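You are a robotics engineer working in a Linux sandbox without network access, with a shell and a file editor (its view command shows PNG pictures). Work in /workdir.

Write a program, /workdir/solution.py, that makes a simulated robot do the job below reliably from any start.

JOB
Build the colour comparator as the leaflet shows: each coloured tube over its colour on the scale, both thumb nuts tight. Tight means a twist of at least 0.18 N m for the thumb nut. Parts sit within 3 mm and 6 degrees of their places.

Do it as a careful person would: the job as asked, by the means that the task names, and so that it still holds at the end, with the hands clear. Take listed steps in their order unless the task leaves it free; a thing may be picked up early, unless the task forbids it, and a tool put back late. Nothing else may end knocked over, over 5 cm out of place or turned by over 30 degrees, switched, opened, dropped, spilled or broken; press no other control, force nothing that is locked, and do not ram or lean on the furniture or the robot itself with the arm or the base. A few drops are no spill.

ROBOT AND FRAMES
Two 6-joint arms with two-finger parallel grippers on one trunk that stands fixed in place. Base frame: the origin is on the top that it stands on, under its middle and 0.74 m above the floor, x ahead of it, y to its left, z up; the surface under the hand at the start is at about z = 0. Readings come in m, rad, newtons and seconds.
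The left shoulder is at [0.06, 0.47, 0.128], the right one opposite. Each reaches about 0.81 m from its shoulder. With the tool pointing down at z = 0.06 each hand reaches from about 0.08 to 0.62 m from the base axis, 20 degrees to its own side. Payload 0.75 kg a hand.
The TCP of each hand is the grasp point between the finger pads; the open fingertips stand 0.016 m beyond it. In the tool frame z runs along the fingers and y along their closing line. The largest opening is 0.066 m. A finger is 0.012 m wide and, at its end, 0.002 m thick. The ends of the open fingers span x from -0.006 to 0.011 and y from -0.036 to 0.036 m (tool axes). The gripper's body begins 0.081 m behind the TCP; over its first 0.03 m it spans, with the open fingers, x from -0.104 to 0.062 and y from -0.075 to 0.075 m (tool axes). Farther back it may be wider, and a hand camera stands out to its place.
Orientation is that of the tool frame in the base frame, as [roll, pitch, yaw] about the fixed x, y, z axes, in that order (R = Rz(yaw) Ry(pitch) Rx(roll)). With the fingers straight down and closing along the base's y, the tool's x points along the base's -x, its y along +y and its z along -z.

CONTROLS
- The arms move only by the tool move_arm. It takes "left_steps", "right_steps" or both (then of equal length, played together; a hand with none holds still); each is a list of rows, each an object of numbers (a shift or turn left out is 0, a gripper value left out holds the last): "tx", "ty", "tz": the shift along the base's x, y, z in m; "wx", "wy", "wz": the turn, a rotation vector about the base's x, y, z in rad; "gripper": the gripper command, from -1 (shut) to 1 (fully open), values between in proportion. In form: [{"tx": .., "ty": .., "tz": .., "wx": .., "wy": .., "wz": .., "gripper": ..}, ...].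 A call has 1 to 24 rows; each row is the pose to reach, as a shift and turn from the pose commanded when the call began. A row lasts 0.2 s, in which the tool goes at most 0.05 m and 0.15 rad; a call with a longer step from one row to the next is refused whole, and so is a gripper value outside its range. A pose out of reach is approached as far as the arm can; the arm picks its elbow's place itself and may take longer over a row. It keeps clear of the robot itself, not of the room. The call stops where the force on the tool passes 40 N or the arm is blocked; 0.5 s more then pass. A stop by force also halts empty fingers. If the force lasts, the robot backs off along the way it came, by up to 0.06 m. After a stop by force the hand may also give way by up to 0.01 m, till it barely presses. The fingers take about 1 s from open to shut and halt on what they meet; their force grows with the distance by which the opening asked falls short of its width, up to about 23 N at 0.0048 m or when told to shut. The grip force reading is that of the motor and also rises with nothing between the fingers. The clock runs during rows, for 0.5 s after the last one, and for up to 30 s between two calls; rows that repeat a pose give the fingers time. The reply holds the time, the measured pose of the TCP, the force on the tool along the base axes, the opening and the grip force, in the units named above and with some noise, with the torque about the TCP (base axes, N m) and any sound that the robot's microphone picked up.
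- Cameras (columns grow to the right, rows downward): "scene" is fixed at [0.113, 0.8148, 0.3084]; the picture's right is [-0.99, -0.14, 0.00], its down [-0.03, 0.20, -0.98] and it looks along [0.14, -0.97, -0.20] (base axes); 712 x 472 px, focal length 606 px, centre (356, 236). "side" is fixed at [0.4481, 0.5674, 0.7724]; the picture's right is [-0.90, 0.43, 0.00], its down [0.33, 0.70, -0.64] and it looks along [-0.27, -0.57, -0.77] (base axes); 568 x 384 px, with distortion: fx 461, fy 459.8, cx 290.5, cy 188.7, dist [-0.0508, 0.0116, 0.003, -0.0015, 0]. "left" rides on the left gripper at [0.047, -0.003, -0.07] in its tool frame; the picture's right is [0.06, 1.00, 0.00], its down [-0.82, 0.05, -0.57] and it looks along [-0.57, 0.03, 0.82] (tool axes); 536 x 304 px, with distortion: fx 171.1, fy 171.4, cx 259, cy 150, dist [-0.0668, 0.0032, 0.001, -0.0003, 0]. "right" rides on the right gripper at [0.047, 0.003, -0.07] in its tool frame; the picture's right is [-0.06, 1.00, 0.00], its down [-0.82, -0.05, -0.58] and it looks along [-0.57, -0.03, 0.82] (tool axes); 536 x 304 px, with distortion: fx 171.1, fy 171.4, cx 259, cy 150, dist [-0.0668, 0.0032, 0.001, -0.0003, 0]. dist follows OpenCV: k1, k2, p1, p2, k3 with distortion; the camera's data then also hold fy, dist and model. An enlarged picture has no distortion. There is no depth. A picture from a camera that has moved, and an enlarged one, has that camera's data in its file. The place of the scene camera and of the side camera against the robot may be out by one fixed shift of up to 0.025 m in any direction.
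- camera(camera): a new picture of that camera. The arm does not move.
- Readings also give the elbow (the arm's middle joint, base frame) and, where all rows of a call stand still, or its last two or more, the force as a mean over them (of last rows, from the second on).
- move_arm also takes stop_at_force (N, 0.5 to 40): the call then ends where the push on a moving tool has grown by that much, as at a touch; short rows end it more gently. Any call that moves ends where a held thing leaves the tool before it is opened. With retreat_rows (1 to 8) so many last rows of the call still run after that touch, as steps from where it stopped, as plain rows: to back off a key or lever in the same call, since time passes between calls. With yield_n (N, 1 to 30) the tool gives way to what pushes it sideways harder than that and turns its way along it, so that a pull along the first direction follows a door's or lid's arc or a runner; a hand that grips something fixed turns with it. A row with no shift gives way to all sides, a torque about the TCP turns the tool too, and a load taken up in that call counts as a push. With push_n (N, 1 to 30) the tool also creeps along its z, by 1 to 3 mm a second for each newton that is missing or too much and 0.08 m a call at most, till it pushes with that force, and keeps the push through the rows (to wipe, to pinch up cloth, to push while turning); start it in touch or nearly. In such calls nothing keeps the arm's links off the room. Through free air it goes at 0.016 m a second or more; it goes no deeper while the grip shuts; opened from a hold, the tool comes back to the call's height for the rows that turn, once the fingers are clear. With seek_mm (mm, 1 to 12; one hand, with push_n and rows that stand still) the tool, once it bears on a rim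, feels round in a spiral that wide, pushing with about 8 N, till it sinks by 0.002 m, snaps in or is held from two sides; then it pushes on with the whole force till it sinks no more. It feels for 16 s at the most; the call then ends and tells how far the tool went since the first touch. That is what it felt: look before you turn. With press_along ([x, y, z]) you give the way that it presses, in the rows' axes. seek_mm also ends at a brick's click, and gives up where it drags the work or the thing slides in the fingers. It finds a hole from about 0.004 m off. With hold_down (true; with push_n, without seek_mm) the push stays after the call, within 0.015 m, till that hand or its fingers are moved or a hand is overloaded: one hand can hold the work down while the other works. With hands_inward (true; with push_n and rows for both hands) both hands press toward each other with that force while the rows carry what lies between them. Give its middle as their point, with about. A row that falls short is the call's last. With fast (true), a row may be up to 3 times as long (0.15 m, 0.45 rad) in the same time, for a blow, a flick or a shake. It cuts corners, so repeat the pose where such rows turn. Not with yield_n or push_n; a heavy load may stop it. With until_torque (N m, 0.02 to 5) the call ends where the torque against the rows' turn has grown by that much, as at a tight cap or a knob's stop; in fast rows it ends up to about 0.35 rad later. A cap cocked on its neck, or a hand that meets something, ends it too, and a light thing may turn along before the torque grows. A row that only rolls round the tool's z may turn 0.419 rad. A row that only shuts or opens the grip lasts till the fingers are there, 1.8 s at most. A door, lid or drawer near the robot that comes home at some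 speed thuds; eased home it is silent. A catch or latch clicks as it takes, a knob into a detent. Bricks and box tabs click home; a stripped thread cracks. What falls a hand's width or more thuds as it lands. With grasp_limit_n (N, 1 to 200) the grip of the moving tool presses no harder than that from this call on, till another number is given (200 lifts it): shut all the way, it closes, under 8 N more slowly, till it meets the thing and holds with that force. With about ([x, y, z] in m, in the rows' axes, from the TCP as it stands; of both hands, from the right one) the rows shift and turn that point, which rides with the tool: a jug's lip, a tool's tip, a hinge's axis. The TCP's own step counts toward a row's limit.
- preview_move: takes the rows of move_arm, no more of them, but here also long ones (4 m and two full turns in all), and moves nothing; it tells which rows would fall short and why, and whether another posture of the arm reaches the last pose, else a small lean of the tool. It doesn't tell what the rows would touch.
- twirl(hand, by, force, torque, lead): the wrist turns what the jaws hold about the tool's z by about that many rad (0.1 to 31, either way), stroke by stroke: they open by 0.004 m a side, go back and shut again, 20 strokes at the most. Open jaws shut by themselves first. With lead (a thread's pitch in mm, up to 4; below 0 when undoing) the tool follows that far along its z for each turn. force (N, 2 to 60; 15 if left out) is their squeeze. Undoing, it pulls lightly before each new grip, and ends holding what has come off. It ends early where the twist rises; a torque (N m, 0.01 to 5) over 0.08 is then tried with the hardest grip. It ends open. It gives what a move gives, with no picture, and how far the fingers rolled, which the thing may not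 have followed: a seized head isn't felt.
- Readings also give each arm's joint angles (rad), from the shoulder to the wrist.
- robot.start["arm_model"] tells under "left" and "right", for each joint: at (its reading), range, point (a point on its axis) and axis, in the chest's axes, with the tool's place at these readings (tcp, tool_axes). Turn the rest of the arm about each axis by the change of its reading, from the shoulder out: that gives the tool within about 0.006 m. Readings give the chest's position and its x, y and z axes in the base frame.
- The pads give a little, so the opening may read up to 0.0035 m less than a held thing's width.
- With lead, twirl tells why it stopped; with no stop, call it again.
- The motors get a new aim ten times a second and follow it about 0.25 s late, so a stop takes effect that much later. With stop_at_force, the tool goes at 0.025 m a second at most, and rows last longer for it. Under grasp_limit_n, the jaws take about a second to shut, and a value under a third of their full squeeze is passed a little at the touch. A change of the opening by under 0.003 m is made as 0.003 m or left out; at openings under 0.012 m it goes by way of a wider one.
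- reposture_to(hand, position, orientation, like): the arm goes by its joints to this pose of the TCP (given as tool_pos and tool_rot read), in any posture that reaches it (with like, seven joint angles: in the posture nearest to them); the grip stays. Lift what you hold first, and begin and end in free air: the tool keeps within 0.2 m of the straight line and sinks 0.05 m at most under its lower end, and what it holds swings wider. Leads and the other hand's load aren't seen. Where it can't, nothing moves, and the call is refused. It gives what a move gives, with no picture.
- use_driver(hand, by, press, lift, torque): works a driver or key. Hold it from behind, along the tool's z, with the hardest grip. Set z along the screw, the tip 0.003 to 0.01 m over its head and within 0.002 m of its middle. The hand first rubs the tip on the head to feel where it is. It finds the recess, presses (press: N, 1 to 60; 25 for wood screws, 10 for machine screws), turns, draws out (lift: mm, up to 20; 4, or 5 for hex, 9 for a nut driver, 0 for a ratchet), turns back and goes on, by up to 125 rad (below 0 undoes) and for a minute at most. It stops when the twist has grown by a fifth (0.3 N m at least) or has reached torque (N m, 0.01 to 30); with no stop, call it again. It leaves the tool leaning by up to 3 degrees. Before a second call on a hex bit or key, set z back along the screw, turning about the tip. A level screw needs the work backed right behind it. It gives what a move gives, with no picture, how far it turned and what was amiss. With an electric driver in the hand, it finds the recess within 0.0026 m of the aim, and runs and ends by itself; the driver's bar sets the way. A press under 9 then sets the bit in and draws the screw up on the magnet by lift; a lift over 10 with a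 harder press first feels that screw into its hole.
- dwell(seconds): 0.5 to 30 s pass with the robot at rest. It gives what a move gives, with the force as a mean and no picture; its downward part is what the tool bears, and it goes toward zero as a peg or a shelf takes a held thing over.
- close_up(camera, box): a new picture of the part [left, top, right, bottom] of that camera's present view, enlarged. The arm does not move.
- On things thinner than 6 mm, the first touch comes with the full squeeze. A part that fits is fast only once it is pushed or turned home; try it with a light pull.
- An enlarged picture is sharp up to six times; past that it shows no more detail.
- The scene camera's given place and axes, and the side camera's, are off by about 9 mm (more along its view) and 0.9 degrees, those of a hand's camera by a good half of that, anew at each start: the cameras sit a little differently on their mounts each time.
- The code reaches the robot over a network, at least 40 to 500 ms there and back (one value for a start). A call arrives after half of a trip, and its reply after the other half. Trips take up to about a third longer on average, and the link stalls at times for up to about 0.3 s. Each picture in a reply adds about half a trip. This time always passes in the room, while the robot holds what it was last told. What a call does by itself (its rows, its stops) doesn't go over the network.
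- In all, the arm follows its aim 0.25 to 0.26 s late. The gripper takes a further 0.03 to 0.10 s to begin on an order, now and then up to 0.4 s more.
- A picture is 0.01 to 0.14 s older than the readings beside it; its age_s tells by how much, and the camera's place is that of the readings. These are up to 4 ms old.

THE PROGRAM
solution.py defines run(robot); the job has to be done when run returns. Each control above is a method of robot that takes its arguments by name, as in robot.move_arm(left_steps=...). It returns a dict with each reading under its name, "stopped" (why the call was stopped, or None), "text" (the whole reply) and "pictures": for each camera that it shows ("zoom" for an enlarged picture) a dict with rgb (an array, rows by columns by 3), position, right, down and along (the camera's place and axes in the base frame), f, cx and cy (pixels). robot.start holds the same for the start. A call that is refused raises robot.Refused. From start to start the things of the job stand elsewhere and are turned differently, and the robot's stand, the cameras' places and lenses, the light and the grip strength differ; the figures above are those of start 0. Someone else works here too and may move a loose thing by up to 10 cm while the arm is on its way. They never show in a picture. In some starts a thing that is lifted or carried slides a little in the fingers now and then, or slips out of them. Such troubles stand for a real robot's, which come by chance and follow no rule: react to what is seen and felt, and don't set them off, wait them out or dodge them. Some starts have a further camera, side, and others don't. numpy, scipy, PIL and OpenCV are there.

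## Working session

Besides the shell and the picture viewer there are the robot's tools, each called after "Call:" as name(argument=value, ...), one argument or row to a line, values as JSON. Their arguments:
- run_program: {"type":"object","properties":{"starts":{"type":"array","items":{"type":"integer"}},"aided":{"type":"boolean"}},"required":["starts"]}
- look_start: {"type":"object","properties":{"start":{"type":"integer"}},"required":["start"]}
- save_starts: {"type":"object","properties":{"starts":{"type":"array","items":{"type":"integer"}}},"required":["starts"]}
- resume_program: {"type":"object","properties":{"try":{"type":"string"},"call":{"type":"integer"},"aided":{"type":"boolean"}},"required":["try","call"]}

Start 0 reads:
t: 0.0
left_tool_pos: [0.2966, 0.1932, 0.302]
left_tool_rot: [3.133, -0.008, 3.14]
left_ft_force: [0.3, 0.8, 0.2]
left_moment: [0.0, -0.02, -0.01]
left_finger_gap: 0.0661
left_grasp_force: 0.0
left_joint angles: [0.864, 0.058, 0.0, 1.251, 0.002, 1.845, 0.862]
left_elbow: [0.1097, 0.4122, 0.4239]
right_tool_pos: [0.3441, -0.0796, 0.2441]
right_tool_rot: [-3.129, -0.01, -3.139]
right_ft_force: [-0.4, -0.1, 0.0]
right_moment: [0.0, 0.01, -0.02]
right_finger_gap: 0.0661
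right_grasp_force: 0.1
right_joint angles: [0.941, 0.506, 0.0, 0.787, 0.002, 1.864, 0.935]
right_elbow: [0.176, -0.3101, 0.362]
chest position: [-0.0, -0.0001, 0.1281]
chest axes: [[1.0, -0.0002, 0.0], [0.0002, 1.0, 0.0], [0.0, 0.0, 1.0]]
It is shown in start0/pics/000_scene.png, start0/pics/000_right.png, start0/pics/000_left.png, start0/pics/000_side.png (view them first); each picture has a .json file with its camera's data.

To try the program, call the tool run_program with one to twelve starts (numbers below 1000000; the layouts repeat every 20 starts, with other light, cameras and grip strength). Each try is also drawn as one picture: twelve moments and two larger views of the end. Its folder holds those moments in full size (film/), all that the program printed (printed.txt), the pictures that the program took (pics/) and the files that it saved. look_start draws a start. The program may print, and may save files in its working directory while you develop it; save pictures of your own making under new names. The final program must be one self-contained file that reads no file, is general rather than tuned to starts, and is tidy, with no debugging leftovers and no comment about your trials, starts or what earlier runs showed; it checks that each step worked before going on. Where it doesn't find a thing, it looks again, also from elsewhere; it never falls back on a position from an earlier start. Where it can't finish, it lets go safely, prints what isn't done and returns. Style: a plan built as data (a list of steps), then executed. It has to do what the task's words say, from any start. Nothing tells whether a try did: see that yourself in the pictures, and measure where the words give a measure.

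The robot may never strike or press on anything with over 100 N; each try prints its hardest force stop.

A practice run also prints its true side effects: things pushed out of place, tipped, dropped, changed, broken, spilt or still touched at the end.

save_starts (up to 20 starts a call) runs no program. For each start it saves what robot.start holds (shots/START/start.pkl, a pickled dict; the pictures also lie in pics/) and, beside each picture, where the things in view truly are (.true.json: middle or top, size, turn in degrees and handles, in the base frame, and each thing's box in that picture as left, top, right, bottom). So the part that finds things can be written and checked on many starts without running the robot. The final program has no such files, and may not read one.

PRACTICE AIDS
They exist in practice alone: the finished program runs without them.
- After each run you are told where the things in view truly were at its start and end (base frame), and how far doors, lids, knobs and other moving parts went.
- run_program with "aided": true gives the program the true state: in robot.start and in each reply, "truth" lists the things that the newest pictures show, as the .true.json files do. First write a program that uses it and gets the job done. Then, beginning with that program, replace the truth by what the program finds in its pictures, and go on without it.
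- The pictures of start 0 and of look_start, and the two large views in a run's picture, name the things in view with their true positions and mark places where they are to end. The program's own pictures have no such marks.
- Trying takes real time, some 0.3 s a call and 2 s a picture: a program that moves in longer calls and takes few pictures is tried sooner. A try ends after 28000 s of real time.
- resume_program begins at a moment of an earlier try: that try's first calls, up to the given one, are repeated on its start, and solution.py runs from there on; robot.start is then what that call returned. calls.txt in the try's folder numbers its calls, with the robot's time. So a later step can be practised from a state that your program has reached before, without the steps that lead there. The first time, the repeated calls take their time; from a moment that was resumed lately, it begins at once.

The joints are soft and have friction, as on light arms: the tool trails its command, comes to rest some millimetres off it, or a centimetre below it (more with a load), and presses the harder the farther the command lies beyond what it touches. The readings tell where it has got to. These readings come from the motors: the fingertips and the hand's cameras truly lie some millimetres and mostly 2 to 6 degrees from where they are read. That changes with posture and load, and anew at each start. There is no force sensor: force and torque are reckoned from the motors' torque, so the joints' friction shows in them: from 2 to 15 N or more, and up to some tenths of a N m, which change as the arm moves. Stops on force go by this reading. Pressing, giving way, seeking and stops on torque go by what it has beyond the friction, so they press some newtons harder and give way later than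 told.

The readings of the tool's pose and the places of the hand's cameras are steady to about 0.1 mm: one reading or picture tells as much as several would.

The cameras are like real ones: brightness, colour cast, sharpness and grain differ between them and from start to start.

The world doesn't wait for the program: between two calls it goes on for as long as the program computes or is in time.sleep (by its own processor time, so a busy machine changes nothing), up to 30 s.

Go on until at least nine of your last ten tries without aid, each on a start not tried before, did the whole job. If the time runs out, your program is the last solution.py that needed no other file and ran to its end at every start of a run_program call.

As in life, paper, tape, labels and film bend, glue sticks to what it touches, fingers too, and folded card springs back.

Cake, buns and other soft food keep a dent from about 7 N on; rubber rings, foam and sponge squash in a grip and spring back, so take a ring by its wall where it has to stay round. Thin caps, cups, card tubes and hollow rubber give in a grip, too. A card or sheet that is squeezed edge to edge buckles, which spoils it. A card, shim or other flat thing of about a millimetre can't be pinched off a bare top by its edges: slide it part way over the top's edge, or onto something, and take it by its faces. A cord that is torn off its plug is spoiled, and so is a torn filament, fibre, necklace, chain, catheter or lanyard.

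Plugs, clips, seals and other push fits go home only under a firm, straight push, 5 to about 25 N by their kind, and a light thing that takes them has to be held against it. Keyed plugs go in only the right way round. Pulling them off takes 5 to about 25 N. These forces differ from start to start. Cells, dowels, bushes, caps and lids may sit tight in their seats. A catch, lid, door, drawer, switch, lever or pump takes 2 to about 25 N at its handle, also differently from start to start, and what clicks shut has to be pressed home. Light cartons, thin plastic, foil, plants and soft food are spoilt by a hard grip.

```bash
cd /workdir; ls -laR . | head -60; nproc; free -g; python3 -c "import cv2, numpy, scipy; print(cv2.__version__, numpy.__version__, scipy.__version__)"; cat start0/pics/*.json
```

```text
.:
total 16
drwxr-xr-x  4 agent agent 4096 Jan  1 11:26 .
drwxr-xr-x 22 root  root  4096 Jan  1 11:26 ..
drwxr-xr-x  2 agent agent 4096 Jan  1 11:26 pics
drwxr-xr-x  3 agent agent 4096 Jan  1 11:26 start0

./pics:
total 8
drwxr-xr-x 2 agent agent 4096 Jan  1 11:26 .
drwxr-xr-x 4 agent agent 4096 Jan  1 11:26 ..

./start0:
total 12
drwxr-xr-x 3 agent agent 4096 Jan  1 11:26 .
drwxr-xr-x 4 agent agent 4096 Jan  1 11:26 ..
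drwxr-xr-x 2 agent agent 4096 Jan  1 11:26 pics

./start0/pics:
total 1296
drwxr-xr-x 2 agent agent   4096 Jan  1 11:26 .
drwxr-xr-x 3 agent agent   4096 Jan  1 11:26 ..
-rw-r--r-- 1 agent agent    275 Jan  1  1970 000_left.json
-rw-r--r-- 1 agent agent 230910 Jan  1  1970 000_left.png
-rw-r--r-- 1 agent agent    279 Jan  1  1970 000_right.json
-rw-r--r-- 1 agent agent 233380 Jan  1  1970 000_right.png
-rw-r--r-- 1 agent agent    196 Jan  1  1970 000_scene.json
-rw-r--r-- 1 agent agent 451744 Jan  1  1970 000_scene.png
-rw-r--r-- 1 agent agent    274 Jan  1  1970 000_side.json
-rw-r--r-- 1 agent agent 377662 Jan  1  1970 000_side.png
2
               total        used        free      shared  buff/cache   available
Mem:               3           0           3           0           0           3
Swap:              0           0           0
4.12.0 2.3.5 1.16.1
{"position": [0.2507, 0.1898, 0.3724], "right": [-0.0578, 0.9983, 0.0085], "down": [0.821, 0.0427, 0.5692], "along": [0.5679, 0.0399, -0.8221], "f": 171.1, "cx": 259.0, "cy": 150.0, "fy": 171.4, "dist": [-0.0668, 0.0032, 0.001, -0.0003, 0], "model": "radial", "age_s": 0.026}{"position": [0.2979, -0.0774, 0.3149], "right": [0.0559, 0.9984, -0.0129], "down": [0.8216, -0.0386, 0.5689], "along": [0.5674, -0.0424, -0.8224], "f": 171.1, "cx": 259.0, "cy": 150.0, "fy": 171.4, "dist": [-0.0668, 0.0032, 0.001, -0.0003, 0], "model": "radial", "age_s": 0.033}{"position": [0.113, 0.8148, 0.3084], "right": [-0.99, -0.1407, 0.0], "down": [-0.0286, 0.2009, -0.9792], "along": [0.1378, -0.9694, -0.2029], "f": 606.2, "cx": 356.0, "cy": 236.0, "age_s": 0.027}{"position": [0.4481, 0.5674, 0.7724], "right": [-0.9025, 0.4307, 0.0], "down": [0.332, 0.6957, -0.637], "along": [-0.2744, -0.5749, -0.7709], "f": 461.0, "cx": 290.5, "cy": 188.7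, "fy": 459.8, "dist": [-0.0508, 0.0116, 0.003, -0.0015, 0], "model": "radial", "age_s": 0.026}
```

View /workdir/start0/pics/000_scene.png

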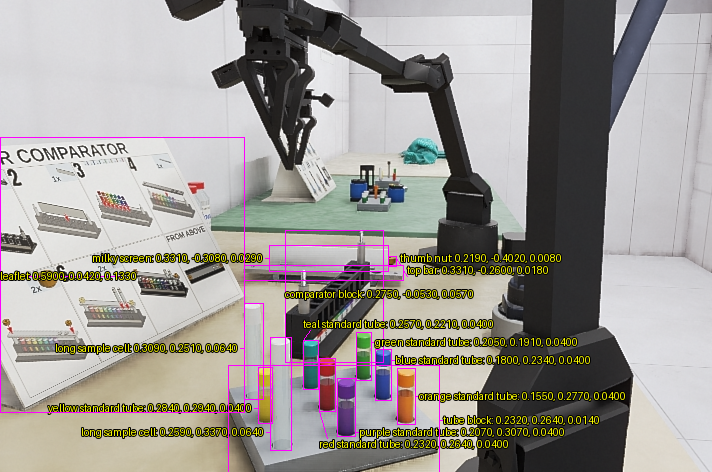

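View /workdir/start0/pics/000_side.png

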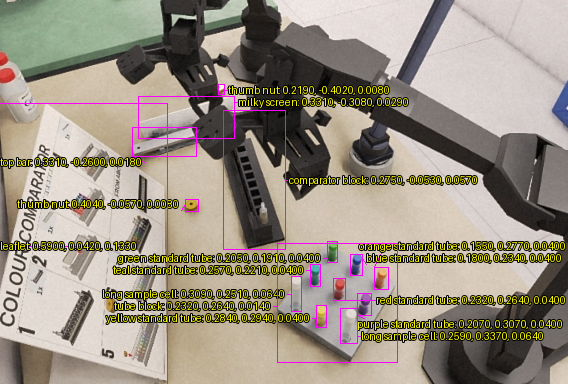

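View /workdir/start0/pics/000_left.png

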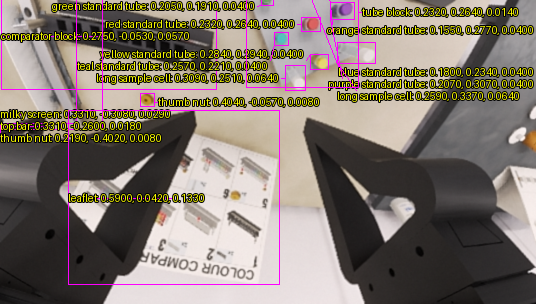

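View /workdir/start0/pics/000_right.png

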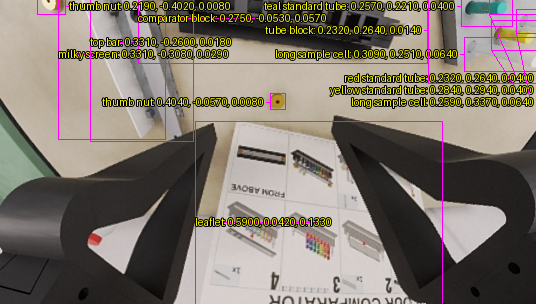

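Call:
save_starts(
  starts=[0,1,2,3,4,5,6,7,8,9,10,11,12,13,14,15,16,17,18,19],
)

```text
shots/0: start.pkl, pics/000_scene.true.json, pics/000_right.true.json, pics/000_left.true.json, pics/000_side.true.json
shots/1: start.pkl, pics/000_scene.true.json, pics/000_right.true.json, pics/000_left.true.json, pics/000_side.true.json
shots/2: start.pkl, pics/000_scene.true.json, pics/000_right.true.json, pics/000_left.true.json, pics/000_side.true.json
shots/3: start.pkl, pics/000_scene.true.json, pics/000_right.true.json, pics/000_left.true.json, pics/000_side.true.json
shots/4: start.pkl, pics/000_scene.true.json, pics/000_right.true.json, pics/000_left.true.json, pics/000_side.true.json
shots/5: start.pkl, pics/000_scene.true.json, pics/000_right.true.json, pics/000_left.true.json, pics/000_side.true.json
shots/6: start.pkl, pics/000_scene.true.json, pics/000_right.true.json, pics/000_left.true.json, pics/000_side.true.json
shots/7: start.pkl, pics/000_scene.true.json, pics/000_right.true.json, pics/000_left.true.json, pics/000_side.true.json
shots/8: start.pkl, pics/000_scene.true.json, pics/000_right.true.json, pics/000_left.true.json, pics/000_side.true.json
shots/9: start.pkl, pics/000_scene.true.json, pics/000_right.true.json, pics/000_left.true.json, pics/000_side.true.json
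shots/10: start.pkl, pics/000_scene.true.json, pics/000_right.true.json, pics/000_left.true.json, pics/000_side.true.json
shots/11: start.pkl, pics/000_scene.true.json, pics/000_right.true.json, pics/000_left.true.json, pics/000_side.true.json
shots/12: start.pkl, pics/000_scene.true.json, pics/000_right.true.json, pics/000_left.true.json, pics/000_side.true.json
shots/13: start.pkl, pics/000_scene.true.json, pics/000_right.true.json, pics/000_left.true.json, pics/000_side.true.json
shots/14: start.pkl, pics/000_scene.true.json, pics/000_right.true.json, pics/000_left.true.json, pics/000_side.true.json
shots/15: start.pkl, pics/000_scene.true.json, pics/000_right.true.json, pics/000_left.true.json, pics/000_side.true.json
shots/16: start.pkl, pics/000_scene.true.json, pics/000_right.true.json, pics/000_left.true.json, pics/000_side.true.json
shots/17: start.pkl, pics/000_scene.true.json, pics/000_right.true.json, pics/000_left.true.json, pics/000_side.true.json
shots/18: start.pkl, pics/000_scene.true.json, pics/000_right.true.json, pics/000_left.true.json, pics/000_side.true.json
shots/19: start.pkl, pics/000_scene.true.json, pics/000_right.true.json, pics/000_left.true.json, pics/000_side.true.json
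```

Call:
look_start(
  start=1,
)

```text
t: 0.0
left_tool_pos: [0.3664, 0.1997, 0.2264]
left_tool_rot: [3.131, -0.009, 3.138]
left_ft_force: [-0.2, 0.0, 0.4]
left_moment: [0.01, 0.02, 0.04]
left_finger_gap: 0.066
left_grasp_force: 0.1
left_joint angles: [0.723, 0.176, 0.0, 1.349, 0.0, 1.628, 0.719]
left_elbow: [0.144, 0.3962, 0.413]
right_tool_pos: [0.336, -0.106, 0.2255]
right_tool_rot: [-3.13, -0.009, -3.136]
right_ft_force: [-0.1, 0.3, 0.9]
right_moment: [0.0, -0.02, -0.03]
right_finger_gap: 0.066
right_grasp_force: 0.1
right_joint angles: [0.922, 0.363, 0.0, 1.08, 0.0, 1.714, 0.916]
right_elbow: [0.1579, -0.3411, 0.387]
chest position: [0.0, 0.0001, 0.1282]
chest axes: [[1.0, -0.0002, 0.0], [0.0002, 1.0, 0.0], [0.0, 0.0, 1.0]]
pictures: runs/002_start1/pics/000_scene.png, runs/002_start1/pics/000_right.png, runs/002_start1/pics/000_left.png, runs/002_start1/pics/000_side.png
```

```bash
cd /workdir; ls shots/0 shots/0/pics; cat shots/0/pics/000_scene.true.json; echo; cat shots/0/pics/000_side.true.json; python3 -c "
import pickle
d=pickle.load(open('shots/0/start.pkl','rb'))
for k,v in d.items():
    if k=='pictures':
        for c,p in v.items(): print(c,{a:(b if a!='rgb' else b.shape) for a,b in p.items()})
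    else: print(k,':',v)
"
```

```text
shots/0:
pics
start.pkl

shots/0/pics:
000_left.json
000_left.png
000_left.true.json
000_right.json
000_right.png
000_right.true.json
000_scene.json
000_scene.png
000_scene.true.json
000_side.json
000_side.png
000_side.true.json
{"time_s": 0.0, "things": [{"name": "comparator block", "centre": [0.275, -0.053, 0.057], "size": [0.3, 0.076, 0.114], "yaw": -99.0, "tilt": 0, "foot_top_z": [0.0, 0.115], "box": [285, 230, 383, 362]}, {"name": "red standard tube", "centre": [0.232, 0.264, 0.04], "size": [0.016, 0.016, 0.07], "yaw": -60.0, "tilt": 0, "foot_top_z": [0.005, 0.075], "box": [319, 358, 335, 411]}, {"name": "orange standard tube", "centre": [0.155, 0.277, 0.04], "size": [0.016, 0.016, 0.07], "yaw": -60.0, "tilt": 0, "foot_top_z": [0.005, 0.075], "box": [397, 368, 415, 424]}, {"name": "yellow standard tube", "centre": [0.284, 0.294, 0.04], "size": [0.016, 0.016, 0.07], "yaw": -60.0, "tilt": 0, "foot_top_z": [0.005, 0.075], "box": [258, 367, 272, 423]}, {"name": "green standard tube", "centre": [0.205, 0.191, 0.04], "size": [0.016, 0.016, 0.07], "yaw": -60.0, "tilt": 0, "foot_top_z": [0.005, 0.075], "box": [356, 332, 371, 380]}, {"name": "teal standard tube", "centre": [0.257, 0.221, 0.04], "size": [0.016, 0.016, 0.07], "yaw": -60.0, "tilt": 0, "foot_top_z": [0.005, 0.075], "box": [303, 340, 318, 389]}, {"name": "blue standard tube", "centre": [0.18, 0.234, 0.04], "size": [0.016, 0.016, 0.07], "yaw": -60.0, "tilt": 0, "foot_top_z": [0.005, 0.075], "box": [375, 349, 391, 400]}, {"name": "purple standard tube", "centre": [0.207, 0.307, 0.04], "size": [0.016, 0.016, 0.07], "yaw": -60.0, "tilt": 0, "foot_top_z": [0.005, 0.075], "box": [337, 378, 355, 436]}, {"name": "long sample cell", "centre": [0.259, 0.337, 0.064], "size": [0.016, 0.016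, 0.118], "yaw": -60.0, "tilt": 0, "foot_top_z": [0.005, 0.123], "box": [270, 337, 291, 450]}, {"name": "long sample cell", "centre": [0.309, 0.251, 0.064], "size": [0.016, 0.016, 0.118], "yaw": -60.0, "tilt": 0, "foot_top_z": [0.005, 0.123], "box": [244, 303, 263, 399]}, {"name": "milky screen", "centre": [0.331, -0.308, 0.029], "size": [0.23, 0.003, 0.05], "yaw": 179.0, "tilt": 0, "foot_top_z": [0.004, 0.054], "box": [269, 245, 388, 271]}, {"name": "top bar", "centre": [0.331, -0.26, 0.018], "size": [0.294, 0.03, 0.008], "yaw": 179.0, "tilt": 0, "foot_top_z": [0.014, 0.022], "box": [244, 265, 403, 280]}, {"name": "thumb nut", "centre": [0.219, -0.402, 0.008], "size": [0.026, 0.026, 0.015], "yaw": 1.0, "tilt": 0, "foot_top_z": [0.0, 0.015], "box": [388, 256, 396, 266]}, {"name": "thumb nut", "centre": [0.404, -0.057, 0.008], "size": [0.026, 0.026, 0.015], "yaw": 106.0, "tilt": 0, "foot_top_z": [0.0, 0.015]}, {"name": "tube block", "centre": [0.232, 0.264, 0.014], "size": [0.15, 0.164, 0.027], "yaw": -60.0, "tilt": 0, "foot_top_z": [0.0, 0.027], "box": [228, 365, 439, 472]}, {"name": "leaflet", "centre": [0.59, 0.042, 0.133], "size": [0.42, 0.193, 0.265], "yaw": -105.0, "tilt": 0, "foot_top_z": [0.0, 0.265], "box": [0, 137, 244, 412]}]}
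{"time_s": 0.0, "things": [{"name": "comparator block", "centre": [0.275, -0.053, 0.057], "size": [0.3, 0.076, 0.114], "yaw": -99.0, "tilt": 0, "foot_top_z": [0.0, 0.115], "box": [223, 110, 285, 249]}, {"name": "red standard tube", "centre": [0.232, 0.264, 0.04], "size": [0.016, 0.016, 0.07], "yaw": -60.0, "tilt": 0, "foot_top_z": [0.005, 0.075], "box": [333, 278, 345, 300]}, {"name": "orange standard tube", "centre": [0.155, 0.277, 0.04], "size": [0.016, 0.016, 0.07], "yaw": -60.0, "tilt": 0, "foot_top_z": [0.005, 0.075], "box": [374, 267, 388, 289]}, {"name": "yellow standard tube", "centre": [0.284, 0.294, 0.04], "size": [0.016, 0.016, 0.07], "yaw": -60.0, "tilt": 0, "foot_top_z": [0.005, 0.075], "box": [316, 305, 326, 327]}, {"name": "green standard tube", "centre": [0.205, 0.191, 0.04], "size": [0.016, 0.016, 0.07], "yaw": -60.0, "tilt": 0, "foot_top_z": [0.005, 0.075], "box": [327, 241, 337, 262]}, {"name": "teal standard tube", "centre": [0.257, 0.221, 0.04], "size": [0.016, 0.016, 0.07], "yaw": -60.0, "tilt": 0, "foot_top_z": [0.005, 0.075], "box": [310, 264, 320, 286]}, {"name": "blue standard tube", "centre": [0.18, 0.234, 0.04], "size": [0.016, 0.016, 0.07], "yaw": -60.0, "tilt": 0, "foot_top_z": [0.005, 0.075], "box": [350, 254, 362, 275]}, {"name": "purple standard tube", "centre": [0.207, 0.307, 0.04], "size": [0.016, 0.016, 0.07], "yaw": -60.0, "tilt": 0, "foot_top_z": [0.005, 0.075], "box": [357, 293, 371, 315]}, {"name": "long sample cell", "centre": [0.259, 0.337, 0.064], "size": [0.016, 0.016, 0.118], "yaw": -60.0, "tilt": 0, "foot_top_z": [0.005, 0.123], "box": [340, 308, 357, 343]}, {"name": "long sample cell", "centre": [0.309, 0.251, 0.064], "size": [0.016, 0.016, 0.118], "yaw": -60.0, "tilt": 0, "foot_top_z": [0.005, 0.123], "box": [291, 276, 301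, 311]}, {"name": "milky screen", "centre": [0.331, -0.308, 0.029], "size": [0.23, 0.003, 0.05], "yaw": 179.0, "tilt": 0, "foot_top_z": [0.004, 0.054], "box": [138, 96, 234, 138]}, {"name": "top bar", "centre": [0.331, -0.26, 0.018], "size": [0.294, 0.03, 0.008], "yaw": 179.0, "tilt": 0, "foot_top_z": [0.014, 0.022], "box": [132, 127, 196, 156]}, {"name": "thumb nut", "centre": [0.219, -0.402, 0.008], "size": [0.026, 0.026, 0.015], "yaw": 1.0, "tilt": 0, "foot_top_z": [0.0, 0.015], "box": [218, 84, 224, 94]}, {"name": "thumb nut", "centre": [0.404, -0.057, 0.008], "size": [0.026, 0.026, 0.015], "yaw": 106.0, "tilt": 0, "foot_top_z": [0.0, 0.015], "box": [185, 199, 198, 211]}, {"name": "tube block", "centre": [0.232, 0.264, 0.014], "size": [0.15, 0.164, 0.027], "yaw": -60.0, "tilt": 0, "foot_top_z": [0.0, 0.027], "box": [277, 243, 397, 362]}, {"name": "leaflet", "centre": [0.59, 0.042, 0.133], "size": [0.42, 0.193, 0.265], "yaw": -105.0, "tilt": 0, "foot_top_z": [0.0, 0.265], "box": [-3, 103, 167, 388]}]}stopped : None
text : t: 0.0
left_tool_pos: [0.2966, 0.1932, 0.302]
left_tool_rot: [3.133, -0.008, 3.14]
left_ft_force: [0.3, 0.8, 0.2]
left_moment: [0.0, -0.02, -0.01]
left_finger_gap: 0.0661
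left_grasp_force: 0.0
left_joint angles: [0.864, 0.058, 0.0, 1.251, 0.002, 1.845, 0.862]
left_elbow: [0.1097, 0.4122, 0.4239]
right_tool_pos: [0.3441, -0.0796, 0.2441]
right_tool_rot: [-3.129, -0.01, -3.139]
right_ft_force: [-0.4, -0.1, 0.0]
right_moment: [0.0, 0.01, -0.02]
right_finger_gap: 0.0661
right_grasp_force: 0.1
right_joint angles: [0.941, 0.506, 0.0, 0.787, 0.002, 1.864, 0.935]
right_elbow: [0.176, -0.3101, 0.362]
chest position: [-0.0, -0.0001, 0.1281]
chest axes: [[1.0, -0.0002, 0.0], [0.0002, 1.0, 0.0], [0.0, 0.0, 1.0]]
t : 0.0
left_tool_pos : [0.2966, 0.1932, 0.302]
left_tool_rot : [3.133, -0.008, 3.14]
left_ft_force : [0.3, 0.8, 0.2]
left_moment : [0.0, -0.02, -0.01]
left_finger_gap : 0.0661
left_grasp_force : 0.0
left_joint angles : [0.864, 0.058, 0.0, 1.251, 0.002, 1.845, 0.862]
left_elbow : [0.1097, 0.4122, 0.4239]
right_tool_pos : [0.3441, -0.0796, 0.2441]
right_tool_rot : [-3.129, -0.01, -3.139]
right_ft_force : [-0.4, -0.1, 0.0]
right_moment : [0.0, 0.01, -0.02]
right_finger_gap : 0.0661
right_grasp_force : 0.1
right_joint angles : [0.941, 0.506, 0.0, 0.787, 0.002, 1.864, 0.935]
right_elbow : [0.176, -0.3101, 0.362]
chest position : [-0.0, -0.0001, 0.1281]
chest axes : [[1.0, -0.0002, 0.0], [0.0002, 1.0, 0.0], [0.0, 0.0, 1.0]]
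scene {'position': array([0.113 , 0.8148, 0.3084]), 'right': array([-0.99  , -0.1407,  0.    ]), 'down': array([-0.0286,  0.2009, -0.9792]), 'along': array([ 0.1378, -0.9694, -0.2029]), 'f': 606.2, 'cx': 356.0, 'cy': 236.0, 'age_s': 0.027, 'rgb': (472, 712, 3)}
right {'position': array([ 0.2979, -0.0774,  0.3149]), 'right': array([ 0.0559,  0.9984, -0.0129]), 'down': array([ 0.8216, -0.0386,  0.5689]), 'along': array([ 0.5674, -0.0424, -0.8224]), 'f': 171.1, 'cx': 259.0, 'cy': 150.0, 'fy': 171.4, 'dist': array([-0.0668,  0.0032,  0.001 , -0.0003,  0.    ]), 'model': 'radial', 'age_s': 0.033, 'rgb': (304, 536, 3)}
left {'position': array([0.2507, 0.1898, 0.3724]), 'right': array([-0.0578,  0.9983,  0.0085]), 'down': array([0.821 , 0.0427, 0.5692]), 'along': array([ 0.5679,  0.0399, -0.8221]), 'f': 171.1, 'cx': 259.0, 'cy': 150.0, 'fy': 171.4, 'dist': array([-0.0668,  0.0032,  0.001 , -0.0003,  0.    ]), 'model': 'radial', 'age_s': 0.026, 'rgb': (304, 536, 3)}
side {'position': array([0.4481, 0.5674, 0.7724]), 'right': array([-0.9025,  0.4307,  0.    ]), 'down': array([ 0.332 ,  0.6957, -0.637 ]), 'along': array([-0.2744, -0.5749, -0.7709]), 'f': 461.0, 'cx': 290.5, 'cy': 188.7, 'fy': 459.8, 'dist': array([-0.0508,  0.0116,  0.003 , -0.0015,  0.    ]), 'model': 'radial', 'age_s': 0.026, 'rgb': (384, 568, 3)}
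arm_model : {'left': {'at': [0.86324, 0.05794, 0.0, 1.25123, 0.00157, 1.84551, 0.86167], 'range': [[-3.05433, 3.05433], [-1.81514, 1.22173], [0.0, 0.0], [0.03491, 3.10669], [-3.05433, 3.05433], [-1.8326, 2.19911], [-3.05433, 3.05433]], 'point': [[0.06, 0.47, -0.048], [0.06, 0.47, 0.0], [0.06, 0.47, 0.0], [0.1099, 0.4116, 0.2961], [0.2355, 0.2648, 0.3478], [0.2983, 0.1914, 0.3737], [0.2973, 0.1923, 0.2689]], 'axis': [[0.0, 0.0, -1.0], [0.76, 0.65, 0.0], [0.0, 0.0, 0.0], [0.76, 0.65, 0.0], [-0.6278, 0.7341, -0.2587], [0.7602, 0.6496, -0.0016], [0.0097, -0.0089, 0.9999]], 'slides': [False, False, False, False, False, False, False], 'tcp': [0.2964, 0.1932, 0.174], 'tool_axes': [[-1.0, 0.0012, 0.0089], [0.0013, 1.0, 0.0089], [-0.0089, 0.0089, -0.9999]]}, 'right': {'at': [0.94091, 0.5058, 0.0, 0.78714, 0.00175, 1.86419, 0.93619], 'range': [[-3.05433, 3.05433], [-1.81514, 1.22173], [0.0, 0.0], [0.03491, 3.10669], [-3.05433, 3.05433], [-1.8326, 2.19911], [-3.05433, 3.05433]], 'point': [[0.06, -0.47, -0.048], [0.06, -0.47, 0.0], [0.06, -0.47, 0.0], [0.1763, -0.3104, 0.2336], [0.2896, -0.155, 0.2885], [0.3462, -0.0773, 0.3159], [0.3451, -0.0785, 0.2112]], 'axis': [[0.0, 0.0, 1.0], [-0.8081, 0.5891, 0.0], [0.0, 0.0, 0.0], [-0.8081, 0.5891, 0.0], [0.5665, 0.7771, 0.2743], [-0.8084, 0.5887, 0.0017], [-0.0106, -0.0115, -0.9999]], 'slides': [False, False, False, False, False, False, False], 'tcp': [0.3442, -0.0796, 0.1162], 'tool_axes': [[-0.9999, -0.0043, 0.0098], [-0.0044, 0.9999, -0.0115], [-0.0098, -0.0115, -0.9999]]}}
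```

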